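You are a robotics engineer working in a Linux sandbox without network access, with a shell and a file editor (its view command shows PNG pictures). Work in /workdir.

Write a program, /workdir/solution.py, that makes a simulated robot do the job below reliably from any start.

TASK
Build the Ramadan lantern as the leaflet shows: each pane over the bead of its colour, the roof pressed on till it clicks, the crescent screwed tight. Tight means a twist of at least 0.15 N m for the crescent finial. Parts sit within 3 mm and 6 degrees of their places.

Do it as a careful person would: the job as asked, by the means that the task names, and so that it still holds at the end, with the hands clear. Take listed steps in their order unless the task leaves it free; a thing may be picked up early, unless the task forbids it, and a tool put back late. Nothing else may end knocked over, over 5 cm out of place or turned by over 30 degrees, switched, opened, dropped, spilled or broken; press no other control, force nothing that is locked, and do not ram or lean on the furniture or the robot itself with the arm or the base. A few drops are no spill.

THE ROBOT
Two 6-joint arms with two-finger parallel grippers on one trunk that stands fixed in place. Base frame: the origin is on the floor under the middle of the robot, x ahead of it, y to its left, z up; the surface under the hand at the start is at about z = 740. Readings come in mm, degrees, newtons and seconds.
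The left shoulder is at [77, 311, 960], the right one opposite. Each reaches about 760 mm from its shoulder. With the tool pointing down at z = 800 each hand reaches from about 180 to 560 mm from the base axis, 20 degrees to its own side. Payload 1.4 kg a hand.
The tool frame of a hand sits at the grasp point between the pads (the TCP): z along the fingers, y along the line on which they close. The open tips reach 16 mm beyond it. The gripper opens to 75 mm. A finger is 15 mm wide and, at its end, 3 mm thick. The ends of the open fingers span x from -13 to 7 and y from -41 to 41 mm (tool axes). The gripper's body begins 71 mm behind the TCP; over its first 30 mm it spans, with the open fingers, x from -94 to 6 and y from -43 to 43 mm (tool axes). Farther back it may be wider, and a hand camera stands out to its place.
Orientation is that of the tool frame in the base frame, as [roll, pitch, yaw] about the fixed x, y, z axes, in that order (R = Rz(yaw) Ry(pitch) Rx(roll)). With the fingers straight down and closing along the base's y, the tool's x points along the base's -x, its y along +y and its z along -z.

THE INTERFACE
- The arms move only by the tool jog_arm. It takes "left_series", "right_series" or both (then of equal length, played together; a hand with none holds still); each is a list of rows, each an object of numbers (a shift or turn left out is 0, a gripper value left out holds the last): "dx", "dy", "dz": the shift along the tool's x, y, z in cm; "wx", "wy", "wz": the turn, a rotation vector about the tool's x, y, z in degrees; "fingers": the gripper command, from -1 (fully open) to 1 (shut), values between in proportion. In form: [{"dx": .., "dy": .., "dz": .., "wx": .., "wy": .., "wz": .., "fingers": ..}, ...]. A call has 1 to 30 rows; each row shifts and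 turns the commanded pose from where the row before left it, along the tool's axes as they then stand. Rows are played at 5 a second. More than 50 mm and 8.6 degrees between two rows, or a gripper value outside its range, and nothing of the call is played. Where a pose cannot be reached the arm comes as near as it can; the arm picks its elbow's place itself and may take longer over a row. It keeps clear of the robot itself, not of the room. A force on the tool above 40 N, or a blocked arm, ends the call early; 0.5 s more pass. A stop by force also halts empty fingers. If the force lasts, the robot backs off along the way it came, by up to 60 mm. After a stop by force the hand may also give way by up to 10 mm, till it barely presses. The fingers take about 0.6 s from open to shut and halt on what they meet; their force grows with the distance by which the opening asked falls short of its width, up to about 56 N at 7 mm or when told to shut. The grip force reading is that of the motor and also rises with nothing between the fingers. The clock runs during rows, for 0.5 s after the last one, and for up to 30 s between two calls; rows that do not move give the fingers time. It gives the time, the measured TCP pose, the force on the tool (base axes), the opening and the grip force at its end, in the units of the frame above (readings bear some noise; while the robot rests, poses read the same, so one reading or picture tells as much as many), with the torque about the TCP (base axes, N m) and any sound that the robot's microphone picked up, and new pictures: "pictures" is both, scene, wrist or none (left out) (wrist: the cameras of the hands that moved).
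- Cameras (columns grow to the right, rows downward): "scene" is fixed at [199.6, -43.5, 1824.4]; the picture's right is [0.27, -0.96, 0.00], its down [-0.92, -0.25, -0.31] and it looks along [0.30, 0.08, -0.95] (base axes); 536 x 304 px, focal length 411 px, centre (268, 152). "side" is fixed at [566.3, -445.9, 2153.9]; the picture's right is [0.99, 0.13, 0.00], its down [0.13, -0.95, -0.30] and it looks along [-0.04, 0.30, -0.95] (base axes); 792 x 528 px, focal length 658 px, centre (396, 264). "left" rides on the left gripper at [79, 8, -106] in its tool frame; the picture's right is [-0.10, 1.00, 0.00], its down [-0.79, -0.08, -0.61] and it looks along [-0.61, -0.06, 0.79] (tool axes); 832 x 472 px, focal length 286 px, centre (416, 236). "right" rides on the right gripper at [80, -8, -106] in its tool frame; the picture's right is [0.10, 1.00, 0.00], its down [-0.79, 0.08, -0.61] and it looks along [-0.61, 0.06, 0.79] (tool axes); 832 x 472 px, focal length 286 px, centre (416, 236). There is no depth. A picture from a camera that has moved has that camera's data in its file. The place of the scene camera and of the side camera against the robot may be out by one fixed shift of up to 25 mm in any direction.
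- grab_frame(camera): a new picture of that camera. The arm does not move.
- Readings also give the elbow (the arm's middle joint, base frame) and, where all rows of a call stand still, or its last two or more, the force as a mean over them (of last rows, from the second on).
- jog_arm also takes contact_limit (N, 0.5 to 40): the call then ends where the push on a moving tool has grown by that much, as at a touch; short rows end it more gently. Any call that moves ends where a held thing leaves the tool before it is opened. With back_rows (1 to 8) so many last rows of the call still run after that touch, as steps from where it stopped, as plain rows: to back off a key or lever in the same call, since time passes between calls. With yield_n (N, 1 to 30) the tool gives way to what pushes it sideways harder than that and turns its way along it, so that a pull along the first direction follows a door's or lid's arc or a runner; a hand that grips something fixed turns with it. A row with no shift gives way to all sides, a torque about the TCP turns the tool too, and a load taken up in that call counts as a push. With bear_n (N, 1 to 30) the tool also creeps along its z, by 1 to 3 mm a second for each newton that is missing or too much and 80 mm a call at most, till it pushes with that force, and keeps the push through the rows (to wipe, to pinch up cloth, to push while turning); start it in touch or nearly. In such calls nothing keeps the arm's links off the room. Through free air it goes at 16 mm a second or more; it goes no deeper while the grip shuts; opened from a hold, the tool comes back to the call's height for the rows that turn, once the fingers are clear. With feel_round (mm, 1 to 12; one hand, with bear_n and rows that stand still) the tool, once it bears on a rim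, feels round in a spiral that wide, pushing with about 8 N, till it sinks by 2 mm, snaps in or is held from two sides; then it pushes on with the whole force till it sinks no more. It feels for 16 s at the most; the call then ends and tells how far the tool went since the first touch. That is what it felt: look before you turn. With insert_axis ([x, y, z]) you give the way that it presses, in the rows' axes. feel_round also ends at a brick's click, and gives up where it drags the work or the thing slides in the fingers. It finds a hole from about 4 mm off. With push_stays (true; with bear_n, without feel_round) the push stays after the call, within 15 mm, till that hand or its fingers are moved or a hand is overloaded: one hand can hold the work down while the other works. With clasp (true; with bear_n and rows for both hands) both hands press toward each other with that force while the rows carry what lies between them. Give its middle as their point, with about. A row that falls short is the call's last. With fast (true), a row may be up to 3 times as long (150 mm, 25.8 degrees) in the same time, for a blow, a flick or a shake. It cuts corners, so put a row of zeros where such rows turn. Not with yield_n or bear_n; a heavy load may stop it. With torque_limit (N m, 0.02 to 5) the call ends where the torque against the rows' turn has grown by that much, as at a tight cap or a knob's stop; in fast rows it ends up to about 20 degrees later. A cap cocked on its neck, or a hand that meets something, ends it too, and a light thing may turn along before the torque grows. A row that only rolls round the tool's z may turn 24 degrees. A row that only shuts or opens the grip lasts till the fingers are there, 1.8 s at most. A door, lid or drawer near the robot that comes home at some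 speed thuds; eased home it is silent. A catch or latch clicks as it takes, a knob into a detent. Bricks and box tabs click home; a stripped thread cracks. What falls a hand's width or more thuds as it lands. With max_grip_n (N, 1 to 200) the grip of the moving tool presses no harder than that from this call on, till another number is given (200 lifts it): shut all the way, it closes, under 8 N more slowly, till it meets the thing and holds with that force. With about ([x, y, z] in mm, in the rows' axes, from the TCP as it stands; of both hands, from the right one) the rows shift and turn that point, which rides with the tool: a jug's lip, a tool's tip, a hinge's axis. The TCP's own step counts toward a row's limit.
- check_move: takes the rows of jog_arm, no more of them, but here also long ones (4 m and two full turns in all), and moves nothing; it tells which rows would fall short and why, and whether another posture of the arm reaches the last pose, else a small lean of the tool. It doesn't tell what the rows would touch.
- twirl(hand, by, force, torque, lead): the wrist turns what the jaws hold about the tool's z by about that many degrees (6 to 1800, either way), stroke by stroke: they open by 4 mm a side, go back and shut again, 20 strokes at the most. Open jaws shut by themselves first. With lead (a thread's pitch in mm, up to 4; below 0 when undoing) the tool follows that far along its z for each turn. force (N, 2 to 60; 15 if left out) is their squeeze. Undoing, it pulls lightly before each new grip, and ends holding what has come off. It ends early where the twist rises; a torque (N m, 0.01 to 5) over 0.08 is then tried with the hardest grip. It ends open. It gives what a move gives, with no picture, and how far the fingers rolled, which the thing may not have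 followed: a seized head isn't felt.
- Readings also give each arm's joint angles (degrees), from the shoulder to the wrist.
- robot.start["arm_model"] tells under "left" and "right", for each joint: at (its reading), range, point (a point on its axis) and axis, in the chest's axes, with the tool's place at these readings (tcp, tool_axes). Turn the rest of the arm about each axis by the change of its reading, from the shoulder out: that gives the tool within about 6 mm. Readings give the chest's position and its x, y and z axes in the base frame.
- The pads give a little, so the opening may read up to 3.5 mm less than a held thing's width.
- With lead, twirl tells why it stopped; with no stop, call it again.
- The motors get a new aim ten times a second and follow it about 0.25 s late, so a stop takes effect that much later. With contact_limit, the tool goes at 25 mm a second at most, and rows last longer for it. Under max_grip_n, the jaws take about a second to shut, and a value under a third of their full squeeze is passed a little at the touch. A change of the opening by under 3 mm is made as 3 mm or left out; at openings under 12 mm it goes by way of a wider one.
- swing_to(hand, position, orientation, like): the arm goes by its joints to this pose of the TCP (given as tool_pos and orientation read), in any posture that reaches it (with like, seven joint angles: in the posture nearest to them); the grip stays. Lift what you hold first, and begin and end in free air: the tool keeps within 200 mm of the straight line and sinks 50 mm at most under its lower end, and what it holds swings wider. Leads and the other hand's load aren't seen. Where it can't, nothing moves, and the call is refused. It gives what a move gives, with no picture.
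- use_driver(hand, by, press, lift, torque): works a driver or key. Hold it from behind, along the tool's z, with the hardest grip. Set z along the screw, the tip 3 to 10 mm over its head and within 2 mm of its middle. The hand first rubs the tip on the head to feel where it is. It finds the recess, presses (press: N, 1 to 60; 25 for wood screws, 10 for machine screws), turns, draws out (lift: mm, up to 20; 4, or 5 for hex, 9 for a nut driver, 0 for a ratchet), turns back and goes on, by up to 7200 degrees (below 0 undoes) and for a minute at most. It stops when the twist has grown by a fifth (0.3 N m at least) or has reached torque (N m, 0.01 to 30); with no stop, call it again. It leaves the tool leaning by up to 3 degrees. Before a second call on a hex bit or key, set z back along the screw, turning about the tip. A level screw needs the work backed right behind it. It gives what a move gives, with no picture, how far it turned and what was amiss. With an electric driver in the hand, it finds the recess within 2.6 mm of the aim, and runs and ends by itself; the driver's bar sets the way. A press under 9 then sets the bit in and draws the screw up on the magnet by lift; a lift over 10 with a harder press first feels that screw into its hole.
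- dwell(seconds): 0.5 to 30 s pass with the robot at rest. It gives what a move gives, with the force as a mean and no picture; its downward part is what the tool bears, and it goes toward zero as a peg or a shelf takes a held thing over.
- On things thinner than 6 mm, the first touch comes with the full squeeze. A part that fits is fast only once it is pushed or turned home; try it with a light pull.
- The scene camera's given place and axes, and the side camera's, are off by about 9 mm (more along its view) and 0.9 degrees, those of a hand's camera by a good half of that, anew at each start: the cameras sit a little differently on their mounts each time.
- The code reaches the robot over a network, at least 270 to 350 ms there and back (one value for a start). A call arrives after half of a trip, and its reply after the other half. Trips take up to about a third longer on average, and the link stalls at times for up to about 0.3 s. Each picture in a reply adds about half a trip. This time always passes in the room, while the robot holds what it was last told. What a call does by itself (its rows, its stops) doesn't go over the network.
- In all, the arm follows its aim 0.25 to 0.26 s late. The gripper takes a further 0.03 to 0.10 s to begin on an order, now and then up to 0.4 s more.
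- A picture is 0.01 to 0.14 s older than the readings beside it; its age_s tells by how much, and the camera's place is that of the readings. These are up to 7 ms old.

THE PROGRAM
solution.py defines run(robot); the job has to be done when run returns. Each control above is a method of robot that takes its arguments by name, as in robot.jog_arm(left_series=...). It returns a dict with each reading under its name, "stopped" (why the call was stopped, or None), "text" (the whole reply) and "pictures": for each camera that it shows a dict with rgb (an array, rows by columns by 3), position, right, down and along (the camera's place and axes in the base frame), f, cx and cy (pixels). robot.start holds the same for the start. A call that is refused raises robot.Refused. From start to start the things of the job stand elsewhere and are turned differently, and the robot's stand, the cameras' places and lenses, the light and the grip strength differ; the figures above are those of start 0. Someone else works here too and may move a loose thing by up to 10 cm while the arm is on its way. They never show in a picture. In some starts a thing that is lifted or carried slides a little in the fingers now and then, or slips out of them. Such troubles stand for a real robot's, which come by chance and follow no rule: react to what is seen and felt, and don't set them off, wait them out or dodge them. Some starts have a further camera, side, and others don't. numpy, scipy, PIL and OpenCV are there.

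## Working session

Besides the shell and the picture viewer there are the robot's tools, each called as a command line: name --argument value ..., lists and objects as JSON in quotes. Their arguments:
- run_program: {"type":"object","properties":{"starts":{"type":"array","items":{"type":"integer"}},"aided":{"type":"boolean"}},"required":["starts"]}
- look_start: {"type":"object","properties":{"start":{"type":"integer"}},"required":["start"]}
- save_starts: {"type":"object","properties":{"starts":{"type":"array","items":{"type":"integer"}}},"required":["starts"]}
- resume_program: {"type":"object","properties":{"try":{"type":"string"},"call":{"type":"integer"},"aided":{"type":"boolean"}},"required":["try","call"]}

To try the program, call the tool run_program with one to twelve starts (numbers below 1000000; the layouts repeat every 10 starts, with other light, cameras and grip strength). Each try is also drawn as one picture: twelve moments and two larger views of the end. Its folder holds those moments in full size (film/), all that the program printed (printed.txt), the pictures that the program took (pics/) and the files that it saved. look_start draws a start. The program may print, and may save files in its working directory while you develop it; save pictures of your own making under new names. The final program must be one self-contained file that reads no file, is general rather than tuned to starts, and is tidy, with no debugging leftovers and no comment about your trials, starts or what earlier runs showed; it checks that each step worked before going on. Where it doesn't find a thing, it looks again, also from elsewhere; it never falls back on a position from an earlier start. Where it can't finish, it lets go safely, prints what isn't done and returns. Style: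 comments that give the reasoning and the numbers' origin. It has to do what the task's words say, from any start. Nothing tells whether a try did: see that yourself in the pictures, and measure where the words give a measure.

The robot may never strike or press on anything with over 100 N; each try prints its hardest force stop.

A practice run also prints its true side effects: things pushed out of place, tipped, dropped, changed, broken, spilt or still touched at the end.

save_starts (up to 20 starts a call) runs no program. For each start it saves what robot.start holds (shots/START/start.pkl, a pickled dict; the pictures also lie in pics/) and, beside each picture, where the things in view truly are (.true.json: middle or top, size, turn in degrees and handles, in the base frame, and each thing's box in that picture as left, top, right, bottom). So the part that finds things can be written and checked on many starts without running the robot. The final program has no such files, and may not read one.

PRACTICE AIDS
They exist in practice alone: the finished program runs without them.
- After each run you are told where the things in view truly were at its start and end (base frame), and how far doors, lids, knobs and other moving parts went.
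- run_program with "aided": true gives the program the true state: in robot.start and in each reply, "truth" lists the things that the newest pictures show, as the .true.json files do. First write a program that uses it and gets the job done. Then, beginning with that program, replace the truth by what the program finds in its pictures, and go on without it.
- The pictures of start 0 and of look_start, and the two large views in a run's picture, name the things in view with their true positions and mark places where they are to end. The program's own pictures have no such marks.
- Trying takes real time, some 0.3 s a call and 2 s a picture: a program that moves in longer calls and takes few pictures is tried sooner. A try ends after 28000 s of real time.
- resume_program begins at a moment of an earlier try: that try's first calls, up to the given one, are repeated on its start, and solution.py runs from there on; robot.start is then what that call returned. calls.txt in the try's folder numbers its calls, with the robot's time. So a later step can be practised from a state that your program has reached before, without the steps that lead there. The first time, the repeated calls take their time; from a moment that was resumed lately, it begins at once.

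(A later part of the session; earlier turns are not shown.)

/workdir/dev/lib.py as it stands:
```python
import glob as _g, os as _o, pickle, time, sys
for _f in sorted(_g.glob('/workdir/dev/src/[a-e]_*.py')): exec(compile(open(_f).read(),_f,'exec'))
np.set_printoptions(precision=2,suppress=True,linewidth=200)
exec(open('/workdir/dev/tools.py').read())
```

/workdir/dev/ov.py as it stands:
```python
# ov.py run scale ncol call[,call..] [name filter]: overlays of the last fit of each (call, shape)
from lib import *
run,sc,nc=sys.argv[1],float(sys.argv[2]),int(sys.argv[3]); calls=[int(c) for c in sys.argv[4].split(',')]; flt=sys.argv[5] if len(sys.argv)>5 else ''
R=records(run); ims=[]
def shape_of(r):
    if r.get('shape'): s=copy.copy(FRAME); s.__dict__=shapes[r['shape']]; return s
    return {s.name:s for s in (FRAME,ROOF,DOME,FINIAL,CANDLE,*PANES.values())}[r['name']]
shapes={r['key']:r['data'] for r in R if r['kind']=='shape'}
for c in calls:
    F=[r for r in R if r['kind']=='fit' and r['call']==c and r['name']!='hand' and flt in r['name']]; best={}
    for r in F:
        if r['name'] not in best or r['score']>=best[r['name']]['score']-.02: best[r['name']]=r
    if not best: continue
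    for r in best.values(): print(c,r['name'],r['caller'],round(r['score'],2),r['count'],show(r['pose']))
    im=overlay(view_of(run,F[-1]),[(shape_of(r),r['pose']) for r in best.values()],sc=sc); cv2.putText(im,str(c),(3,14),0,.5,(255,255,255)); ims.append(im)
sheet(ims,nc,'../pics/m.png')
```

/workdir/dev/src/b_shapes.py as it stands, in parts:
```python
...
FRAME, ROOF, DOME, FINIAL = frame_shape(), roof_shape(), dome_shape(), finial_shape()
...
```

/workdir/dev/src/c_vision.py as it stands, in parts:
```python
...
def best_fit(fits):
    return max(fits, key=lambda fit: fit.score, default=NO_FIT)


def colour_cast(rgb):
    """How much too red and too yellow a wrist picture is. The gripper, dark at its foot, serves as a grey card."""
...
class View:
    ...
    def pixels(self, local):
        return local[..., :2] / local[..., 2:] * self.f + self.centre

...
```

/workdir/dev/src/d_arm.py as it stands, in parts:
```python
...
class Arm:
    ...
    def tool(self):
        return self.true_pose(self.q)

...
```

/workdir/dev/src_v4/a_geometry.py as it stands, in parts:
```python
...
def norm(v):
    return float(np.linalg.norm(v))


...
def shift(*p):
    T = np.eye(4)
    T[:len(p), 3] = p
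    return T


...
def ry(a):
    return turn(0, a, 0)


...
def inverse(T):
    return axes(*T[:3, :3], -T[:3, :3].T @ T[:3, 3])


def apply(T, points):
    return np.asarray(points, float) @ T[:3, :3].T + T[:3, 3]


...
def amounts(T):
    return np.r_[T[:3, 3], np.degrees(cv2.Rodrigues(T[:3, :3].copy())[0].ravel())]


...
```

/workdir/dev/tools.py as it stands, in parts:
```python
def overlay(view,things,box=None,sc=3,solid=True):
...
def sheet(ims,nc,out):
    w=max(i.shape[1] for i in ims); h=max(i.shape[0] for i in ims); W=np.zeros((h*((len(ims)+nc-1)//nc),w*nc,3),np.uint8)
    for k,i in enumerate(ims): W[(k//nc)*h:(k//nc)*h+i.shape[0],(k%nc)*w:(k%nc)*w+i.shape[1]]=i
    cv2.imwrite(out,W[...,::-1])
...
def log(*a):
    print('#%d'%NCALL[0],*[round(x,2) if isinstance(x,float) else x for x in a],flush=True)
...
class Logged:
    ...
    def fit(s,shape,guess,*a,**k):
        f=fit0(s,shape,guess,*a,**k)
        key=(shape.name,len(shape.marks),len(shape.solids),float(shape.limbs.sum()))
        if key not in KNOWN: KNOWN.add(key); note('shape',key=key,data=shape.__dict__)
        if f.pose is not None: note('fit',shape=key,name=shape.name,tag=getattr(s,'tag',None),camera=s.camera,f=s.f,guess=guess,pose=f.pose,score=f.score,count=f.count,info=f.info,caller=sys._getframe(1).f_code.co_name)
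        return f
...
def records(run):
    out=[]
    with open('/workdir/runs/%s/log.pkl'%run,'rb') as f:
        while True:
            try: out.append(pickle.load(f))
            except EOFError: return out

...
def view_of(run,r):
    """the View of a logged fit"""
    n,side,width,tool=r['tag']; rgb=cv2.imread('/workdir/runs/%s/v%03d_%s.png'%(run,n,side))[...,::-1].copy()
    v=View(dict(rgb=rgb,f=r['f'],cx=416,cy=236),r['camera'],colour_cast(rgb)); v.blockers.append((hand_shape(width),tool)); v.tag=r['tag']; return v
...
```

View /workdir/pics/m.png

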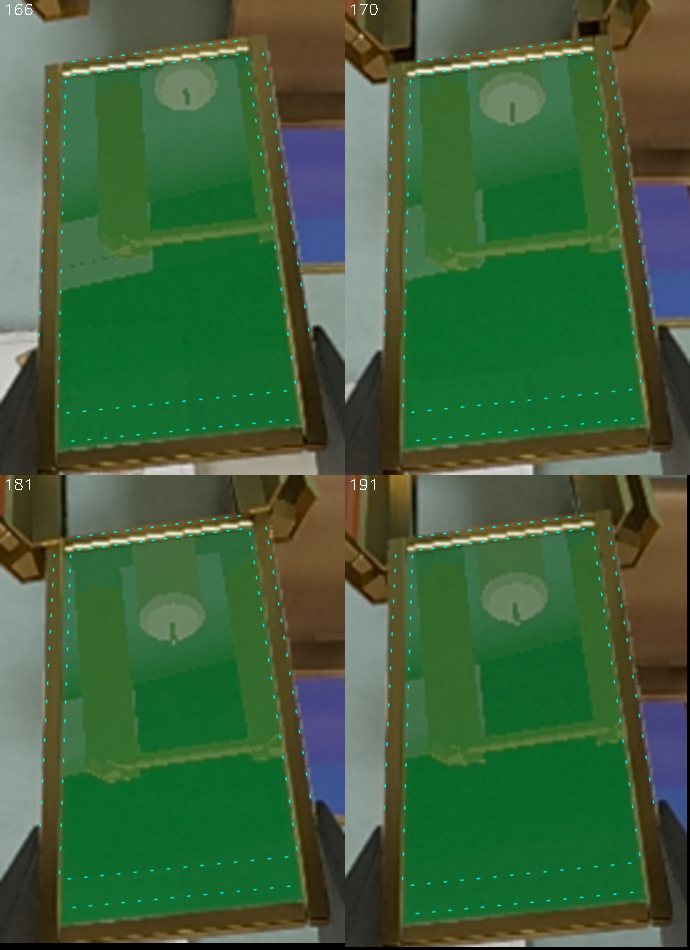

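```bash
cd /workdir/dev; cat > i1.py <<'E'
# wide search for the held part in all held pictures of runs
from lib import *
import glob
for run in sys.argv[1:]:
    R=records(run); shapes={r['key']:r['data'] for r in R if r['kind']=='shape'}
    G={}
    for r in R:
        if r['kind']=='fit' and r['caller'] in('view','<listcomp>') and r['name']!='hand' and r.get('tag') and 'lantern' not in r['name'] and r['name']!='frame':
            if norm(r['guess'][:3,3]-r['tag'][3][:3,3])<130 and r['tag'][2]<60 and r['caller']=='view': G.setdefault(r['call'],[]).append(r)
    last=None
    for c,F in G.items():
        r=F[0]; s=copy.copy(FRAME); s.__dict__=shapes[r['shape']]; tool=r['tag'][3]
        if (r['name'],round(r['tag'][2]))==last and c-lc<12: lc=c; continue
        last=(r['name'],round(r['tag'][2])); lc=c
        v=view_of(run,r); g=inverse(tool)@r['guess']
        fits=[v.fit(s,T,5,(3,1.5,3,2,6,3),pivot=inverse(T)@tool) for T in [tool@shift(x,0,z)@ry(a)@g for x in(-6,0,6) for z in(-6,0,6) for a in(-6,0,6)]]
        f=best_fit(x for x in fits if x.count>.7*r['count'])
        print(run[-3:],c,r['name'],'%.2f -> %.2f'%(r['score'],f.score),amounts(inverse(tool)@r['pose']@inverse(g)),amounts(inverse(tool)@f.pose@inverse(g)),'foot',(f.pose-r['pose'])[:3,3], '***' if f.score>r['score']+.06 else '')
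E
python i1.py 032_start145 032_start146 032_start140 032_start144 2>&1 | cut -c1-190
```

```text
145 38 candle 0.69 -> 0.70 [ 0.22 -0.1   0.54  0.22 -0.76 -0.17] [-0.78 -0.16  1.98  0.25 -0.21 -0.13] foot [ 0.45 -0.54 -1.06] 
145 71 red pane 0.57 -> 0.71 [ 0.13 -0.08  3.3  -0.71  0.89 -1.21] [ 0.83  0.04 10.82 -0.12 -1.   -0.33] foot [ 1.67 -3.08 -7.58] ***
145 83 red pane 0.66 -> 0.67 [-0.13 -0.11  0.59 -0.22 -0.06  0.3 ] [ 0.23 -0.12 -0.19 -0.33 -0.15  0.05] foot [-0.05  0.31  0.74] 
145 101 red pane 0.97 -> 0.97 [-0.41 -0.3  -0.16 -0.54  0.03 -0.2 ] [-0.46 -0.3  -0.11 -0.54  0.06 -0.19] foot [ 0.01 -0.01 -0.03] 
145 114 red pane 0.92 -> 0.92 [-0.48 -0.32 -0.22 -0.48  0.06 -0.09] [-0.51 -0.33 -0.19 -0.48  0.07 -0.1 ] foot [ 0.01 -0.02 -0.02] 
145 136 green pane 0.81 -> 0.82 [ 1.17 -0.27  3.34  0.13  0.74  0.35] [ 0.75 -0.3   4.1   0.21  0.95  0.61] foot [ 0.26  0.02 -0.58] 
145 166 green pane 0.66 -> 0.98 [-0.58 -0.23 -1.85  0.07 -3.56  0.12] [-4.88 -0.34 -5.81 -0.38 -0.04 -0.25] foot [-4.3  -0.42  5.3 ] ***
146 36 candle 0.64 -> 0.72 [ 0.66  0.71  0.37  0.56  1.85 -0.39] [ 4.55  1.56 -4.04  1.64 -3.77 -0.11] foot [ 1.58 -1.89  3.08] ***
146 80 red pane 0.75 -> 0.79 [ 0.37 -0.19 -0.57  0.27 -3.53  0.96] [-0.7  -0.33  0.91  0.03 -1.55  0.73] foot [-1.98 -0.15 -1.25] 
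146 111 red pane 0.90 -> 0.90 [-2.08 -0.38 -1.22 -0.54  0.39 -0.72] [-2.16 -0.38 -1.17 -0.52  0.44 -0.67] foot [ 0.    0.01 -0.01] 
146 141 green pane 0.91 -> 0.91 [ 0.17 -0.08 -0.38  0.38  0.32 -0.2 ] [ 0.17 -0.08 -0.38  0.36  0.32 -0.22] foot [ 0.01 -0.01  0.  ] 
146 170 green pane 0.80 -> 0.80 [-0.53 -0.11 -0.08 -0.14  0.61 -0.89] [-0.58 -0.11 -0.01 -0.12  0.62 -0.86] foot [-0.02 -0.02 -0.06] 
146 227 blue pane 0.62 -> 0.62 [0.12 0.05 0.07 0.52 1.19 4.68] [0.56 0.15 3.78 0.74 0.36 5.15] foot [ 0.56 -1.1  -3.76] 
146 273 blue pane 0.82 -> 0.82 [-0.08 -0.04 -0.27  1.39 -1.2   2.65] [-0.18 -0.06 -0.02  1.39 -1.15  2.65] foot [ 0.06 -0.1  -0.18] 
146 315 roof 0.90 -> 0.90 [ 0.55  0.15 -0.84 -0.07  0.35  0.1 ] [ 0.6   0.14 -0.9  -0.08  0.26  0.11] foot [0.01 0.01 0.05] 
140 43 candle 0.71 -> 0.72 [ 0.17 -0.27  0.12  0.23 -0.86 -0.14] [-0.65 -0.28  1.38  0.26 -0.48 -0.12] foot [ 0.43 -0.51 -0.96] 
140 85 red pane 0.78 -> 0.79 [ 1.14 -0.09  2.78 -0.44 -0.43 -0.01] [ 0.7  -0.08  3.53 -0.37 -0.27  0.22] foot [ 0.12 -0.25 -0.68] 
140 109 red pane 0.96 -> 0.97 [ 2.94 -0.1   4.28  0.1   0.09  0.07] [ 2.33 -0.14  5.32  0.17  0.41  0.24] foot [ 0.23 -0.34 -0.71] 
140 143 green pane 0.82 -> 0.86 [ 1.89 -0.27  3.27 -0.34 -0.49 -0.58] [ 1.51 -0.27  4.04 -0.29 -0.36 -0.35] foot [ 0.31  0.04 -0.68] 
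140 172 green pane 0.99 -> 0.99 [-2.59 -0.29 -2.22 -0.27 -0.52  0.  ] [-2.92 -0.31 -1.93 -0.23 -0.33  0.13] foot [ 0.09  0.02 -0.15] 
140 198 blue pane 0.93 -> 0.94 [ 0.33 -0.08 -0.42  0.01 -0.84  0.18] [ 1.37 -0.15 -1.78 -0.12 -1.4  -0.02] foot [0.19 0.48 0.88] 
140 228 blue pane 0.88 -> 0.88 [ 3.11 -0.2   1.89 -0.38 -0.47 -0.04] [ 3.06 -0.18  2.12 -0.38 -0.43 -0.08] foot [-0.04 -0.05 -0.19] 
140 259 roof 0.87 -> 0.88 [ 0.43  0.06 -0.85  0.13  0.02  0.09] [ 0.41  0.06 -0.86  0.12  0.06  0.08] foot [-0.02 -0.02  0.02] 
140 261 roof 0.88 -> 0.89 [ 2.91  0.04  5.33  1.23 -0.76  3.22] [ 2.93  0.05  5.35  1.23 -0.8   3.2 ] foot [ 0.02  0.02 -0.03] 
144 41 candle 0.55 -> 0.64 [-1.02  0.11 -0.86 -0.29  0.44  0.22] [-1.84 -0.11 -0.25 -0.33 -1.29  0.19] foot [ 1.95 -2.64 -0.32] ***
144 72 red pane 0.77 -> 0.77 [-0.16 -0.12  0.1   0.32 -0.62  0.2 ] [-0.62 -0.14  0.62  0.32 -0.4   0.19] foot [ 0.18 -0.01 -0.4 ] 
144 105 red pane 0.95 -> 0.96 [ 0.95 -0.34 -0.95 -1.   -0.34 -0.91] [ 1.62 -0.34 -1.73 -1.11 -0.72 -1.14] foot [-0.27 -0.01  0.46] 
144 137 green pane 0.93 -> 0.93 [-0.38 -0.03 -0.31  0.21 -0.45  0.22] [-0.38 -0.03 -0.3   0.22 -0.45  0.24] foot [-0.   -0.01 -0.02] 
144 171 green pane 0.85 -> 0.85 [-1.62 -0.05 -1.38 -0.09  0.01 -0.5 ] [-1.63 -0.06 -1.49 -0.1   0.03 -0.55] foot [0.01 0.07 0.1 ] 
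144 205 blue pane 0.63 -> 0.64 [ 0.35  0.17  0.   -0.14  1.37 -0.32] [-0.07  0.14 -4.59 -0.37  1.58 -1.77] foot [-0.38  0.42  4.62] 
144 232 blue pane 0.83 -> 0.84 [ 0.7  -0.03 -0.1   0.01 -0.49  0.83] [ 0.76 -0.02 -0.14  0.01 -0.52  0.83] foot [-0.02  0.01  0.02] 
144 261 roof 0.84 -> 0.84 [-0.16  0.07 -0.27 -0.15  0.14  0.  ] [-0.2   0.07 -0.24 -0.14  0.18  0.02] foot [ 0.01 -0.   -0.02] 
```

```bash
cd /workdir/runs; for d in 032_start*; do echo -n "${d: -3}: "; grep -E " down " $d/out.txt | sed -E 's/.*down ([-0-9.]+) \[ *([-0-9.e]+) +([-0-9.e]+) +([-0-9.e]+) +([-0-9.e]+) +([-0-9.e]+).*/(\1|\2,\3)/' | tr '\n' ' '; echo; done; grep -c "pop" 032_start*/out.txt | tr '\n' ' '
```

```text
134: (2.59|0.33,-0.2) (0.38|-1.04,-2.15) (0.69|-1.72,-2.01) (0.5|0.8,-2.1) (0.22|0.7,-2.24) (0.47|-0.19,-1.02) (0.17|0.35,-4.67) (3.52|-0.25,0.03) 
140: (1.89|0.55,0.07) (-1.49|-0.42,0.15) (-0.34|-0.08,-0.31) (0.28|0.09,-0.49) (0.28|-1.11,-0.42) (0.54|-0.36,0.28) (0.02|-0.83,-0.06) (3.29|0.14,-0.29) 
141: (2.49|0.28,-0.33) (-0.11|-1.06,-2.47) (0.02|-0.75,-1.35) (0.39|0.3,-0.92) (0.27|-0.28,-1.55) (-0.83|-0.4,1.57) (0.13|0.5,-2.9) (3.61|0.34,0.03) 
142: (4.04|0.32,0.19) (-1.39|0.09,-1.74) (-1.42|-1.51,0.43) (-0.71|-1.47,-2.28) (-0.55|-0.05,-1.45) (-0.7|0.09,0.69) (-0.75|-0.29,-2.22) (3.12|0.12,0.01) 
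143: (1.43|-0.28,-0.81) (0.71|-0.33,-0.25) (-0.2|-0.8,-0.62) (0.27|0.12,-0.63) (-0.34|0.03,-1.99) (0.62|-0.02,0.09) (-0.86|0.15,-0.81) (4.19|0.93,-0.98) 
144: (2.3|0.61,-0.27) (-0.37|-1.03,-1.82) (0.36|-2.1,-1.18) (-0.63|0.16,-2.01) (-0.73|0.12,-1.39) (-0.41|-0.32,-0.5) (-1.23|-0.08,-1.04) (4.61|0.17,0.08) 
145: (1.74|0.69,0.02) (0.13|-0.42,-0.43) (0.75|-0.09,-2.47) (0.25|-0.51,0.05) (-0.97|2.08,7.46) 
146: (1.76|-0.76,0.36) (0.29|-0.55,-0.4) (0.49|-0.11,-0.12) (-0.46|-0.28,-1.53) (0.43|0.05,-0.23) (-0.12|0.12,2.28) (0.72|-0.05,-1.57) (4.12|-1.09,-0.3) 
147: (6.86|1.03,-0.16) (3.54|-1.13,0.19) (-0.41|-0.47,-0.54) (-0.7|-1.51,-1.39) (-0.98|-1.73,-2.08) (0.19|-0.95,-2.15) (-0.53|-0.36,-1.17) (-1.28|0.37,-1.73) (3.85|-0.02,-0.39) 
148: (1.74|-0.49,-0.1) (-0.33|-0.16,-2.33) (-3.03|-0.14,0.39) (-0.98|0.06,-1.18) (-0.2|-0.73,-3.51) (-0.35|-0.54,0.46) (-0.07|-0.74,-1.26) (6.43|0.75,-0.36) (5.67|1.33,0.84) 
149: (9.6|7.08,0.78) (3.54|1.17,0.88) (0.7|0.23,-0.54) (0.3|0.52,-2.2) (-2.65|-0.43,-0.8) (-2.21|-0.17,-1.57) 
150: (1.74|0.55,-0.56) (0.01|-1.01,-0.12) (0.46|-0.38,-1.78) (-0.33|-0.08,-0.83) (-0.05|-0.36,-0.54) (-1.5|-0.03,0.11) (-0.01|-0.81,-1.1) (3.45|-0.06,-0.17) 
032_start134/out.txt:1 032_start140/out.txt:0 032_start141/out.txt:0 032_start142/out.txt:1 032_start143/out.txt:0 032_start144/out.txt:1 032_start145/out.txt:0 032_start146/out.txt:0 032_start147/out.txt:0 032_start148/out.txt:0 032_start149/out.txt:0 032_start150/out.txt:0 
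```

```bash
cd /workdir/runs; cut -c1-150 032_start141/out.txt | head -90
```

```text
#3 lantern 0.9 528 [540.8 -2.7 711.8 | yaw 18.0 tilt 5.3]
#4 lantern 0.9 568 [541.6 3.1 723.7 | yaw 17.8 tilt 5.1]
#4 errors [-0.    0.19 -0.74 -4.38 -0.39 -0.18  0.03 -0.09  0.24] [580.8 23.2 740.1 | yaw 17.9 tilt 0.1]
#5 lantern 0.92 580 [583.9 26.0 746.8 | yaw 18.2 tilt 1.8]
#5 errors [ 0.    0.4  -1.24 -4.4   1.16 -3.07  0.87 -0.23 -0.17] [577.3 31.3 740.5 | yaw 21.0 tilt 0.1]
#6 lantern 0.91 451 [578.6 30.1 739.2 | yaw 20.8 tilt 0.3]
#6 errors [-0.   -0.2  -0.19 -4.88  1.19 -3.24  0.7  -0.11 -0.2 ] [577.3 29.7 739.7 | yaw 21.0 tilt 0.2]
#6 merit 6.78
#7 follow 0.24 367 [578.0 31.3 739.0 | yaw 22.9 tilt 1.0]
#7 lantern 0.91 451 [590.6 126.5 740.2 | yaw 22.6 tilt 0.1]
bringing the frame near: the lantern is not where it was; trying again
#9 lantern 0.43 497 [608.3 147.0 737.0 | yaw 23.0 tilt 1.1]
#10 lantern 0.9 558 [591.2 128.2 740.6 | yaw 22.4 tilt 0.0]
#10 merit -6.25
#11 follow 0.37 420 [597.1 134.9 735.1 | yaw 21.3 tilt 0.4]
#11 lantern 0.41 425 [600.3 137.6 733.3 | yaw 20.6 tilt 0.4]
#12 lantern 0.88 536 [593.9 132.8 746.3 | yaw 22.7 tilt 0.6]
bringing the frame near: the lantern is not where it was; trying again
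#14 lantern 0.88 513 [592.5 127.6 740.2 | yaw 22.3 tilt 0.0]
#14 errors [ 0.   -0.22 -0.17 -4.89  1.19 -3.24  0.71 -0.03 -0.15] [592.3 127.5 740.1 | yaw 22.3 tilt 0.0]
#14 merit -6.69
#15 follow 0.38 407 [597.0 133.3 733.4 | yaw 20.6 tilt 0.4]
#15 lantern 0.4 414 [598.4 134.0 732.5 | yaw 21.4 tilt 1.0]
#16 lantern 0.89 528 [595.9 134.8 750.4 | yaw 22.7 tilt 1.0]
bringing the frame near: the lantern is not where it was; trying again
#18 lantern 0.87 523 [591.3 129.3 740.6 | yaw 22.6 tilt 0.1]
#18 errors [-0.   -0.26 -0.18 -4.84  1.2  -3.25  0.79  0.08  0.01] [590.9 129.0 740.4 | yaw 22.6 tilt 0.1]
#18 merit -6.39
#19 follow 0.35 405 [593.0 133.9 739.4 | yaw 21.7 tilt 0.8]
#19 lantern 0.39 431 [592.2 134.4 739.7 | yaw 20.4 tilt 0.3]
#20 lantern 0.89 546 [590.4 129.7 741.7 | yaw 22.7 tilt 0.2]
bringing the frame near: the lantern is not where it was; trying again
#22 lantern 0.87 510 [590.3 129.6 740.1 | yaw 22.7 tilt 0.2]
#22 errors [-0.   -0.27 -0.14 -4.86  1.19 -3.29  0.77  0.1   0.02] [590.2 129.5 740.1 | yaw 22.7 tilt 0.1]
#23 lantern 0.92 503 [589.7 128.2 741.3 | yaw 22.3 tilt 0.2]
#23 errors [ 0.   -0.73  0.31 -5.04  1.17 -3.25  1.49  0.08  0.24] [589.3 127.4 740.5 | yaw 22.3 tilt 0.3]
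#24 lantern 0.89 599 [592.4 126.8 740.8 | yaw 22.2 tilt 0.1]
#24 errors [-0.   -0.58  0.29 -4.9   1.22 -3.32  1.26 -0.51  0.17] [591.5 126.8 740.4 | yaw 22.3 tilt 0.1]
#25 lantern 0.89 525 [589.2 128.4 739.4 | yaw 22.7 tilt 0.2]
#25 errors [-0.   -0.52  0.3  -4.92  1.25 -3.35  1.07 -0.58  0.14] [589.3 128.6 739.6 | yaw 22.7 tilt 0.1]
#27 lantern 0.77 532 [569.4 116.4 737.1 | yaw 23.0 tilt 1.9]
#27 errors [ 0.   -0.3  -0.14  0.22  1.7   0.71 -0.03 -0.02 -0.02] [573.9 129.3 740.0 | yaw 23.1 tilt 0.0]
#28 lantern 0.77 434 [572.6 130.8 740.4 | yaw 23.1 tilt 0.5]
#28 errors [-0.    0.01 -0.59  0.41  2.21 -0.24  0.23 -0.06  0.37] [575.5 132.1 740.4 | yaw 24.1 tilt 0.1]
#29 lantern 0.76 608 [576.1 133.6 739.5 | yaw 24.2 tilt 0.3]
#29 errors [-0.   -0.28 -0.14  0.27  2.03 -0.08  0.19 -0.18  0.17] [574.6 132.7 740.1 | yaw 24.0 tilt 0.2]
#30 lantern 0.79 563 [574.8 131.6 740.8 | yaw 24.0 tilt 0.1]
#30 errors [ 0.   -0.42  0.18  0.1   2.06 -0.18  0.03 -0.04  0.18] [574.2 131.9 740.4 | yaw 24.1 tilt 0.1]
#30 beads [[0.0, 0.0, 1.8], [5.5, 0.0, 0.0], [0.0, 5.2, 0.0]]
#30 STATE 0
#30 ===== candle
#32 lantern 0.89 531 [589.5 129.6 740.5 | yaw 22.7 tilt 0.1]
#32 errors [-0.   -0.51  0.35 -4.95  1.24 -3.35  0.96 -0.55  0.15] [589.3 129.5 740.4 | yaw 22.8 tilt 0.1]
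#32 merit -5.61
#33 follow 0.39 396 [588.9 131.4 738.5 | yaw 22.1 tilt 0.5]
#33 lantern 0.4 397 [588.5 131.2 738.3 | yaw 21.7 tilt 0.8]
#34 lantern 0.89 549 [589.3 128.9 740.6 | yaw 22.7 tilt 0.2]
bringing the frame near: the lantern is not where it was; trying again
#36 lantern 0.86 521 [589.8 128.4 739.9 | yaw 22.6 tilt 0.0]
#36 errors [-0.   -0.51  0.34 -4.95  1.24 -3.36  0.96 -0.55  0.14] [589.8 128.4 740.0 | yaw 22.6 tilt 0.0]
#36 merit -5.38
#37 follow 0.39 380 [589.6 131.2 741.9 | yaw 20.8 tilt 1.1]
#37 lantern 0.42 355 [578.1 116.5 735.2 | yaw 19.3 tilt 0.7]
#38 lantern 0.89 560 [589.8 128.4 741.3 | yaw 22.6 tilt 0.1]
bringing the frame near: the lantern is not where it was; trying again
#40 lantern 0.87 523 [591.7 126.1 740.3 | yaw 22.3 tilt 0.1]
#40 errors [-0.   -0.55  0.41 -4.99  1.25 -3.37  0.96 -0.53  0.13] [591.5 126.0 740.2 | yaw 22.3 tilt 0.1]
#40 merit -5.33
#41 follow 0.37 352 [593.3 124.4 741.0 | yaw 22.3 tilt 0.8]
#41 lantern 0.43 318 [579.0 113.7 736.8 | yaw 22.4 tilt 0.9]
#42 lantern 0.9 557 [588.8 128.2 740.0 | yaw 22.7 tilt 0.1]
bringing the frame near: the lantern is not where it was; trying again
#44 lantern 0.86 531 [589.4 128.5 740.1 | yaw 22.7 tilt 0.1]
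#44 errors [-0.   -0.53  0.4  -5.    1.24 -3.36  0.94 -0.5   0.1 ] [589.5 128.5 740.1 | yaw 22.7 tilt 0.1]
#44 merit -5.35
#45 follow 0.35 382 [591.1 129.5 738.9 | yaw 21.8 tilt 0.4]
#45 lantern 0.45 333 [583.6 121.1 753.3 | yaw 22.2 tilt 1.2]
#46 lantern 0.88 523 [589.5 129.4 740.7 | yaw 22.8 tilt 0.2]
bringing the frame near: the lantern is not where it was; trying again
#48 lantern 0.87 523 [589.4 128.3 740.0 | yaw 22.6 tilt 0.0]
#48 errors [ 0.   -0.51  0.37 -4.98  1.25 -3.36  0.93 -0.5   0.11] [589.5 128.4 740.0 | yaw 22.6 tilt 0.0]
#50 lantern 0.79 532 [573.9 130.4 738.7 | yaw 24.0 tilt 0.4]
#50 errors [-0.   -0.49  0.12  0.12  2.04  0.    0.5  -0.1   0.32] [574.6 130.3 739.5 | yaw 23.8 tilt 0.2]
#51 spot candle 0.94 76 [399.2 379.1 759.3 | yaw 0.0 tilt 0.8]
#52 spot candle 0.99 76 [400.0 381.6 758.9 | yaw -0.0 tilt 0.8]
#52 plan 66.65 155.0 [ -8.71   2.53   2.    -0.48 -11.45   1.12]
#53 spot candle 0.97 76 [402.7 381.1 757.4 | yaw -0.0 tilt 1.0]
#53 plan 66.36 155.0 [ 0.24 -2.37 -0.14 -0.69 -1.21 -2.26]
#54 spot candle 0.87 76 [401.3 379.1 755.4 | yaw -0.0 tilt 1.6]
#54 plan 66.28 155.0 [-0.34 -2.    0.16  0.94  2.42  2.53]
```

```bash
cd /workdir/dev; python ov.py 032_start141 2 2 7,11; grep -n "merit\|turn\|=====\|again\|Stopped" ../runs/032_start141/out.txt | cut -c1-120 | tail -50
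```

```text
7 frame find_lantern 0.91 451 [590.6 126.5 740.2 | yaw 22.6 tilt 0.1]
11 frame refit 0.41 425 [600.3 137.6 733.3 | yaw 20.6 tilt 0.4]
8:#6 merit 6.78
11:bringing the frame near: the lantern is not where it was; trying again
14:#10 merit -6.25
18:bringing the frame near: the lantern is not where it was; trying again
21:#14 merit -6.69
25:bringing the frame near: the lantern is not where it was; trying again
28:#18 merit -6.39
32:bringing the frame near: the lantern is not where it was; trying again
51:#30 ===== candle
54:#32 merit -5.61
58:bringing the frame near: the lantern is not where it was; trying again
61:#36 merit -5.38
65:bringing the frame near: the lantern is not where it was; trying again
68:#40 merit -5.33
72:bringing the frame near: the lantern is not where it was; trying again
75:#44 merit -5.35
79:bringing the frame near: the lantern is not where it was; trying again
92:#63 turn 13.31 0
108:#84 ===== red pane
111:#86 merit -5.4
115:bringing the frame near: the lantern is not where it was; trying again
118:#90 merit -5.3
122:bringing the frame near: the lantern is not where it was; trying again
125:#94 merit -5.27
140:#120 turn 5.3 0
156:#137 ===== red pane
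165:#150 turn 11.47 0
181:#167 ===== green pane
190:#179 turn 11.5 0
206:#198 ===== green pane
215:#210 turn 9.98 0
231:#227 ===== blue pane
240:#243 turn 14.29 0
303:blue pane: it would not go in; trying again
304:#275 turn 14.38 0
323:#295 ===== blue pane
332:#313 turn 14.19 0
351:#335 ===== roof
360:#350 turn 19.26 0
439:roof: it would not go in; trying again
440:#459 turn 19.23 0
472:roof: it is not in its place; trying again
506:Stopped at the roof: it was not found. Not done: roof, dome, crescent, screwing.
```

View /workdir/pics/m.png

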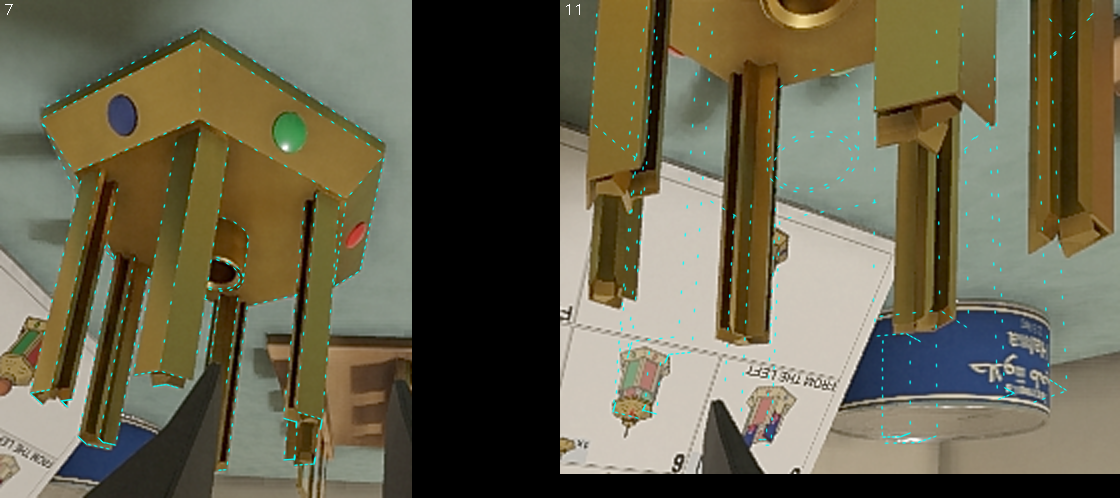

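```bash
cd /workdir/runs; sed -n '125,139p;240,322p;351,440p' 032_start141/out.txt | cut -c1-110 | grep -v "held" | head -130
```

```text
#94 merit -5.27
#95 follow 0.55 303 [585.2 121.6 742.9 | yaw 22.2 tilt 0.5]
#95 lantern 0.91 276 [582.8 118.7 725.4 | yaw 22.1 tilt 2.1]
#103 lantern 0.91 515 [313.9 14.7 740.7 | yaw 38.1 tilt 0.2]
#103 errors [-0.   -0.48  0.41 -5.03  1.25 -3.37  0.71 -0.42 -0.05] [313.5 14.3 740.1 | yaw 38.1 tilt 0.1]
#105 lantern 0.78 605 [297.1 16.9 740.2 | yaw 39.2 tilt 0.3]
#105 errors [-0.   -0.53  0.17  0.08  2.11 -0.04  0.5  -0.07  0.28] [297.3 17.4 740.0 | yaw 39.3 tilt 0.2]
#106 spot red pane 0.83 100 [465.8 383.0 752.9 | yaw 89.8 tilt 1.2]
#107 spot red pane 0.83 100 [468.5 382.7 748.9 | yaw 92.0 tilt 2.5]
#107 plan 62.24 160.0 [-12.61  -0.34   2.96   1.47  -4.55   9.37]
#108 spot red pane 0.87 100 [469.0 379.9 750.8 | yaw 92.9 tilt 1.8]
#108 plan 62.13 160.0 [ 1.05 -3.61 -0.38 -0.48 -0.73 -0.74]
#109 spot red pane 0.85 100 [468.8 379.7 750.3 | yaw 92.2 tilt 2.6]
#109 plan 62.14 160.0 [-0.17 -2.68  0.02  0.03  1.1   1.03]
#119 grip 0.55 51.2 [1.29 0.21 0.2 ]
#243 turn 14.29 0
#244 follow 0.85 395 [298.4 18.4 739.6 | yaw 39.1 tilt 0.1]
#244 enter 16.44 [  3.77   7.57 120.44   3.36  -1.19   3.26]
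#245 follow 0.83 356 [297.9 18.0 739.8 | yaw 39.2 tilt 0.2]
#245 enter 6.6 [ -1.06   0.35 110.6   -0.84   0.57  -1.14]
#254 sunk 14.6 [ 0.03 -0.57  5.6 ]
#255 follow 0.82 365 [298.8 19.6 739.1 | yaw 39.4 tilt 0.3]
#255 enter 5.86 [ -1.05  -0.73 109.86  -0.53   0.43  -1.16]
#256 follow 0.82 367 [298.4 18.6 739.4 | yaw 39.2 tilt 0.1]
#256 enter 6.18 [ -0.71   0.88 110.18   0.77   0.17   0.02]
#257 follow 0.85 369 [298.7 18.8 739.8 | yaw 39.3 tilt 0.2]
#257 enter 6.32 [ -0.66   0.34 110.32   0.33   0.24  -0.23]
#258 follow 0.84 390 [298.2 18.3 740.0 | yaw 39.2 tilt 0.0]
#258 enter 4.93 [  0.66  -0.31 108.93  -1.18  -0.08   0.5 ]
#259 follow 0.82 367 [297.8 18.4 739.7 | yaw 39.2 tilt 0.1]
#259 enter 2.85 [ -0.02   3.22 106.85   1.9   -0.23   0.31]
#260 follow 0.84 384 [298.6 18.6 740.0 | yaw 39.2 tilt 0.2]
#260 enter 4.03 [ -0.47   2.19 108.03   0.47  -0.06   0.01]
#261 follow 0.85 387 [299.0 18.9 740.1 | yaw 39.4 tilt 0.3]
#261 enter 4.26 [ -0.34   1.87 108.26   0.51  -0.11  -0.19]
#262 follow 0.84 373 [298.8 19.1 739.9 | yaw 39.5 tilt 0.2]
#262 enter 3.63 [  0.96   2.17 107.63   0.15  -0.16   0.29]
#263 follow 0.83 358 [298.3 18.4 739.7 | yaw 39.3 tilt 0.2]
#263 enter 2.53 [ -0.19   3.32 106.53   0.87   0.27  -0.22]
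#264 follow 0.83 372 [298.1 17.9 740.2 | yaw 39.1 tilt 0.2]
#264 enter 4.07 [ -0.68   2.08 108.07   0.72   0.16   0.63]
#265 follow 0.82 364 [297.7 18.1 740.4 | yaw 39.1 tilt 0.2]
#265 enter 4.84 [  0.05   2.01 108.84   0.05   0.19  -0.32]
#266 follow 0.84 368 [297.7 18.5 739.6 | yaw 39.2 tilt 0.2]
#266 enter 3.19 [ -0.29   2.55 107.19   1.03  -0.01  -0.02]
#267 follow 0.84 371 [299.1 18.6 740.0 | yaw 39.4 tilt 0.2]
#267 enter 4.01 [ -0.61   2.41 108.01   0.58   0.09   0.03]
#268 follow 0.82 358 [299.3 19.1 740.0 | yaw 39.4 tilt 0.2]
#268 enter 3.83 [ -0.6    2.48 107.83   0.49   0.21  -0.14]
#269 follow 0.84 386 [298.9 18.3 740.2 | yaw 39.3 tilt 0.3]
#269 enter 4.07 [ -0.69   1.79 108.07   0.53   0.22   0.26]
#270 follow 0.83 367 [298.1 18.5 740.3 | yaw 39.2 tilt 0.2]
#270 enter 4.42 [ -0.49   2.13 108.42   0.37   0.14   0.07]
#271 follow 0.82 367 [298.3 18.2 740.4 | yaw 39.1 tilt 0.1]
#271 enter 4.39 [ -0.56   2.09 108.39   0.32   0.25  -0.  ]
#272 follow 0.84 365 [298.4 18.0 740.1 | yaw 39.3 tilt 0.3]
#272 enter 5.25 [ -0.56   1.37 109.25   0.46   0.09  -0.13]
blue pane: it would not go in; trying again
#275 turn 14.38 0
#276 follow 0.84 412 [298.2 18.6 739.6 | yaw 39.2 tilt 0.1]
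#276 enter 16.86 [ -1.48  -0.71 120.86  -0.49   0.45  -0.33]
#277 follow 0.83 372 [298.2 18.8 739.5 | yaw 39.1 tilt 0.1]
#277 enter 2.15 [ -0.83   3.62 106.15   1.92  -0.37   1.03]
#278 follow 0.82 355 [299.0 19.2 740.1 | yaw 39.3 tilt 0.3]
#278 enter 5.24 [ -0.76   2.74 109.24   0.04   0.33  -0.53]
#288 sunk -0.09 [-0.49 -0.24 -9.09]
#289 follow 0.85 350 [299.0 17.9 740.0 | yaw 39.2 tilt 0.3]
#289 enter -8.06 [ 0.45  2.41 95.94  6.01  0.49 -0.37]
#292 down -0.83 [-0.4   1.57 -0.82  1.38  0.41  0.34]
#295 lantern 0.82 454 [299.6 19.5 740.3 | yaw 39.4 tilt 0.1]
#295 inspect 0.74 42 (1.0, array([ 0.  , -0.16,  1.39,  0.09, -0.  ,  0.3 ]))
#295 took 312.45 10.18 602.9
#295 STATE 6
#335 ===== roof
#337 spot roof 0.97 380 [509.4 -183.3 748.8 | yaw 34.1 tilt 0.1]
#338 spot roof 0.95 394 [511.4 -182.7 750.8 | yaw 34.0 tilt 0.3]
#338 plan 69.24 165.0 [-10.98  -0.71   2.54   2.76  -1.7   10.31]
#339 spot roof 0.96 344 [511.7 -183.0 750.6 | yaw 34.0 tilt 0.3]
#339 plan 69.22 165.0 [-0.35 -0.59  0.1   0.01  0.28  0.17]
#340 spot roof 0.97 362 [512.0 -183.5 750.4 | yaw 33.8 tilt 0.3]
#340 plan 69.21 165.0 [-0.9  -0.76  0.24 -0.09 -0.18 -0.13]
#349 grip 0.79 46.8 [-0.55 -0.1   0.95]
#350 turn 19.26 0
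#351 aside 92.97 [-84.1   32.05   3.  ]
#352 lantern 0.58 189 [310.6 17.6 743.3 | yaw 35.0 tilt 1.8]
#352 aside 132.97 [ 84.1  -32.05   3.  ]
#353 lantern 0.66 174 [308.3 24.6 729.8 | yaw 38.6 tilt 1.6]
#354 follow 0.59 40 [311.5 27.5 739.8 | yaw 39.4 tilt 0.7]
#354 enter 16.1 [ 0.17  1.59 24.1   0.52  0.44  0.04]
#355 follow 0.54 38 [310.8 24.6 739.3 | yaw 39.9 tilt 0.7]
#355 enter 3.15 [-1.2  -0.01 11.15  0.18  0.47 -0.22]
#364 sunk 6.04 [ 0.88 -0.59  1.04]
#365 follow 0.5 39 [310.6 24.7 739.3 | yaw 39.5 tilt 0.9]
#365 enter 1.07 [ 0.83 -0.6   9.07  0.15  0.53  0.17]
#366 follow 0.62 39 [311.3 26.4 739.0 | yaw 38.7 tilt 0.9]
#366 enter 5.92 [ 0.38  0.33 13.92 -0.19 -0.22 -0.3 ]
#374 sunk 6.45 [ 0.84 -0.47  1.45]
#375 follow 0.56 39 [311.4 24.8 739.6 | yaw 38.8 tilt 0.9]
#375 enter 1.44 [ 0.91 -0.52  9.44  0.46  0.24 -0.33]
#376 follow 0.51 36 [310.1 26.0 739.3 | yaw 39.6 tilt 0.7]
#376 enter 6.04 [ 2.41 -0.99 14.04 -0.31 -0.03  0.16]
#385 sunk 6.23 [ 0.5  -1.35  1.23]
#386 follow 0.55 38 [311.0 24.4 739.4 | yaw 39.3 tilt 1.1]
#386 enter 1.21 [ 1.96 -2.12  9.21  0.12  0.49  0.18]
#387 follow 0.6 38 [311.3 26.0 738.9 | yaw 39.1 tilt 1.0]
#387 enter 7.87 [-0.02 -0.16 15.87 -0.21 -0.15  0.23]
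#396 sunk 6.25 [ 1.65 -1.07  1.25]
#397 follow 0.54 39 [310.6 24.1 739.5 | yaw 39.8 tilt 0.6]
#397 enter 1.29 [ 0.23 -0.36  9.29  0.45  0.27 -0.05]
#398 follow 0.57 40 [310.1 25.8 739.4 | yaw 39.3 tilt 1.0]
#398 enter 6.07 [ 1.59 -0.15 14.07  0.16 -0.    0.06]
#405 sunk 6.17 [ 0.84 -1.02  1.17]
#406 follow 0.49 39 [310.2 25.1 738.5 | yaw 39.5 tilt 0.9]
#406 enter 1.2 [ 1.42  0.23  9.2   0.1   0.43 -0.25]
#407 follow 0.55 38 [310.1 24.9 739.9 | yaw 39.0 tilt 0.3]
#407 enter 3.63 [ 0.49 -2.38 11.63  0.11  0.13 -0.19]
#416 sunk 5.93 [ 1.77 -1.54  0.93]
#417 follow 0.6 38 [309.1 25.3 739.7 | yaw 39.2 tilt 0.3]
#417 enter 0.91 [ 1.22 -2.84  8.91  0.02  0.08  0.32]
#418 follow 0.58 35 [308.0 25.4 739.7 | yaw 39.9 tilt 0.5]
#418 enter 6.03 [ 2.51 -2.23 14.03  0.06 -0.09  0.06]
#430 sunk 5.26 [ 0.51 -0.82  0.26]
#431 follow 0.51 36 [310.1 24.7 739.3 | yaw 39.8 tilt 0.9]
#431 enter 0.25 [ 3.2  -2.2   8.25  0.13  0.69  0.02]
#432 follow 0.57 38 [312.7 23.7 739.6 | yaw 38.1 tilt 0.8]
#432 enter 7.04 [-2.59  0.27 15.04 -0.19 -0.05 -0.08]
#443 sunk 6.22 [ 0.08 -0.71  1.22]
#444 follow 0.6 43 [312.2 23.8 739.2 | yaw 37.8 tilt 0.8]
#444 enter 1.21 [-2.52  0.58  9.21  0.16  0.23  0.24]
#445 follow 0.53 39 [309.4 25.9 739.2 | yaw 40.3 tilt 0.8]
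```

```bash
cd /workdir/runs; awk '/===== blue pane/{c++} c==1' 032_start146/out.txt | cut -c1-120 | head -42; sed -n '240,262p' 032_start141/out.txt | grep held
```

```text
#186 ===== blue pane
#187 spot blue pane 0.87 100 [462.0 229.7 745.4 | yaw 84.1 tilt 0.9]
#188 spot blue pane 0.78 100 [457.7 227.8 749.5 | yaw 85.3 tilt 1.3]
#188 plan 62.05 175.0 [-4.67 -2.87  1.09 -1.38  9.4  -4.99]
#189 spot blue pane 0.0 100 [457.4 228.2 749.2 | yaw 85.5 tilt 1.0]
blue pane: it is no longer where it was; trying again
#191 spot blue pane 0.89 100 [455.3 229.4 753.1 | yaw 85.5 tilt 1.0]
#192 spot blue pane 0.8 100 [457.6 230.6 749.9 | yaw 84.4 tilt 1.5]
#192 neighbours [('blue pane', '[537.9 301.1 747.2 | yaw 90.3 tilt 2.0]')]
#192 plan 62.05 175.0 [-11.06  -0.12   2.6   -1.29   9.62  -4.58]
#193 spot blue pane 0.12 100 [457.4 230.5 749.0 | yaw 85.7 tilt 1.3]
blue pane: it is no longer where it was; trying again
#195 spot blue pane 0.92 100 [454.3 229.8 753.0 | yaw 87.4 tilt 1.6]
#196 spot blue pane 0.82 100 [455.9 228.9 749.2 | yaw 85.1 tilt 2.5]
#196 neighbours [('blue pane', '[537.2 298.1 747.2 | yaw 89.7 tilt 2.4]')]
#196 plan 62.05 175.0 [-12.07  -2.64   2.83  -1.56  10.57  -4.68]
#197 spot blue pane 0.0 100 [456.9 229.0 748.8 | yaw 85.7 tilt 1.4]
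blue pane: it is no longer where it was; trying again
#199 spot blue pane 0.92 100 [454.8 229.7 753.1 | yaw 86.2 tilt 1.5]
#200 spot blue pane 0.82 100 [458.1 228.4 750.3 | yaw 84.0 tilt 0.8]
#200 neighbours [('blue pane', '[537.9 298.6 746.8 | yaw 90.5 tilt 2.3]')]
#200 plan 62.05 175.0 [-10.25  -1.2    2.41  -0.9    8.91  -3.83]
#201 spot blue pane 0.0 100 [457.6 228.6 748.5 | yaw 85.4 tilt 1.2]
blue pane: it is no longer where it was; trying again
#203 spot blue pane 0.92 100 [454.4 228.7 753.4 | yaw 87.2 tilt 1.1]
#204 spot blue pane 0.81 100 [457.2 229.4 749.9 | yaw 84.2 tilt 1.7]
#204 neighbours [('blue pane', '[537.2 299.3 747.1 | yaw 89.7 tilt 2.5]')]
#204 plan 62.05 175.0 [-9.91  1.19  2.36 -1.58  9.97 -4.38]
#205 spot blue pane 0.12 100 [456.9 230.8 748.8 | yaw 86.0 tilt 1.7]
blue pane: it is no longer where it was; trying again
#207 spot blue pane 0.91 100 [454.7 229.9 753.2 | yaw 87.2 tilt 1.6]
#208 spot blue pane 0.85 100 [456.9 229.4 749.9 | yaw 85.2 tilt 1.4]
#208 neighbours [('blue pane', '[538.0 299.8 747.1 | yaw 90.1 tilt 2.1]')]
#208 plan 62.05 175.0 [-10.78  -0.37   2.51  -1.13   9.49  -5.06]
#209 spot blue pane 0.0 100 [457.4 230.3 749.0 | yaw 85.9 tilt 1.3]
blue pane: it is no longer where it was; trying again
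#211 spot blue pane 0.86 100 [451.6 230.5 754.7 | yaw 89.7 tilt 2.1]
#212 spot blue pane 0.84 100 [458.8 229.4 750.5 | yaw 84.9 tilt 0.1]
#212 neighbours [('blue pane', '[537.7 300.4 747.1 | yaw 90.1 tilt 2.3]')]
#212 plan 62.05 175.0 [-12.52  -1.47   2.89  -0.59   7.92  -5.1 ]
#213 spot blue pane 0.55 100 [457.6 230.3 749.2 | yaw 86.2 tilt 1.1]
#213 plan 61.87 175.0 [-0.62 -1.99  0.05 -0.62  1.05 -1.22]
#244 held 0.61 123 True [ 1.49 -0.38  3.4  -1.76  2.61 -2.69]
#245 held 0.58 123 True [ 2.49  0.34  2.36 -0.81  2.1  -1.62]
#255 held 0.55 123 True [ 2.3   0.29  2.65 -1.04  2.22 -1.58]
#256 held 0.55 123 True [ 1.93 -0.13  2.77 -1.23  2.48 -1.73]
#257 held 0.54 123 True [ 1.99 -0.04  2.77 -1.03  2.38 -1.52]
#258 held 0.55 122 True [ 1.96 -0.13  2.78 -1.18  1.09 -1.67]
#259 held 0.58 123 True [ 1.97 -0.26  2.73 -1.3   2.56 -1.86]
```

```bash
cd /workdir/dev; cat > i2.py <<'E'
from lib import *
ims=[]
for run,c in [a.split(':') for a in sys.argv[2:]]:
    R=records(run); c=int(c); shapes={r['key']:r['data'] for r in R if r['kind']=='shape'}
    F=[r for r in R if r['kind']=='fit' and r['call']==c and sys.argv[1] in r['name']]; r=max(F,key=lambda r:r['score'])
    s=copy.copy(FRAME); s.__dict__=shapes[r['shape']]; v=view_of(run,r)
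    sp=s.spots[:,:3]; u=v.pixels(apply(inverse(v.camera)@r['pose'],sp)).astype(int); u=u[(u[:,0]>0)&(u[:,0]<832)&(u[:,1]>0)&(u[:,1]<472)]
    px=v.rgb[u[:,1],u[:,0]].astype(float); L=np.log(px+4); print(run,c,round(r['score'],2),r['count'],'cast',np.round(colour_cast(v.rgb),2),'rgb',np.median(px,0),'red',np.percentile(L[:,0]-L[:,1],[10,50,90]),'yel',np.percentile((L[:,0]+L[:,1])/2-L[:,2],[10,50,90]))
    ims.append(overlay(v,[(s,r['pose'])],sc=2.5))
sheet(ims,len(ims),'../pics/m.png')
E
python i2.py blue 032_start146:189 032_start146:227 032_start141:255 032_start144:205
```

```text
032_start146 189 0.77 100 cast [ 0.   -0.03] rgb [82. 61. 83.] red [0.24 0.27 0.3 ] yel [-0.3  -0.13  0.09]
032_start146 227 0.62 121 cast [ 0.02 -0.02] rgb [62.  78.5 96.5] red [-0.3  -0.22  0.01] yel [-0.66 -0.32  0.08]
032_start141 255 0.56 124 cast [-0.08 -0.09] rgb [30.  47.5 82. ] red [-0.57 -0.38 -0.18] yel [-1.22 -0.75 -0.35]
032_start144 205 0.63 121 cast [0.02 0.01] rgb [30.  43.5 83.5] red [-0.92 -0.36 -0.26] yel [-1.62 -0.79 -0.44]
```

View /workdir/pics/m.png

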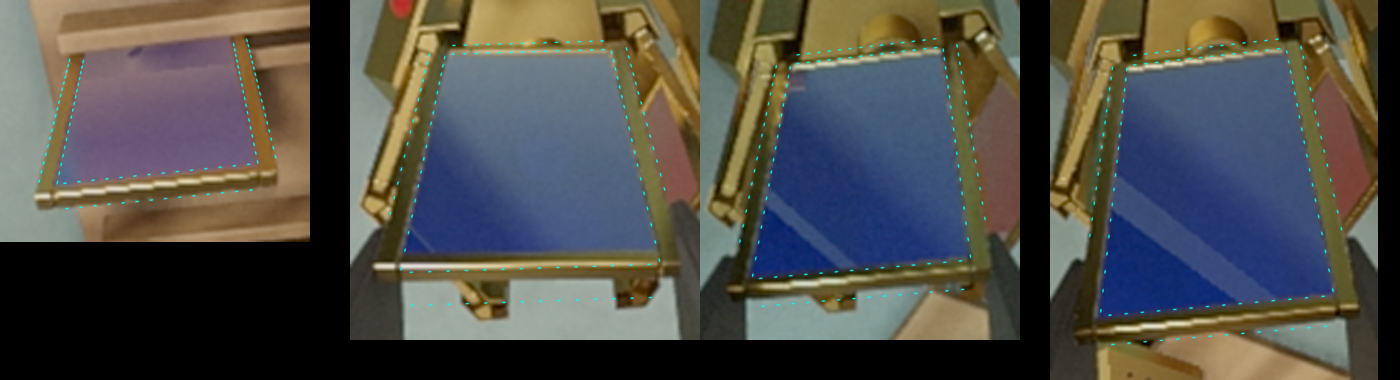

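```bash
cd /workdir/dev; cat > i3.py <<'E'
from lib import *
ims=[]
for run,c,name in [a.split(':') for a in sys.argv[1:]]:
    R=records(run); c=int(c); shapes={r['key']:r['data'] for r in R if r['kind']=='shape'}
    F=[r for r in R if r['kind']=='fit' and r['call']==c and name in r['name']]; r=max(F,key=lambda r:r['score'])
    s=copy.copy(FRAME); s.__dict__=shapes[r['shape']]; v=view_of(run,r)
    u=v.pixels(apply(inverse(v.camera)@r['pose'],[-18,0,96])).astype(int)
    print(apply(inverse(r['pose']),v.camera[:3,3]))
    ims.append(overlay(v,[(s,r['pose'])],box=(u[0]-45,u[1]-35,u[0]+45,u[1]+35),sc=6))
sheet(ims,3,'../pics/m.png')
E
python i3.py 032_start146:189:blue 032_start146:227:blue 032_start141:255:blue 032_start145:101:red 032_start146:141:green 032_start140:198:blue
```

```text
[ 10.49  78.29 237.23]
[  2.31  76.56 193.  ]
[ 14.62  94.79 205.91]
[ 12.02 117.79 165.3 ]
[ 10.07 103.78 160.87]
[  7.05 115.41 167.37]
```

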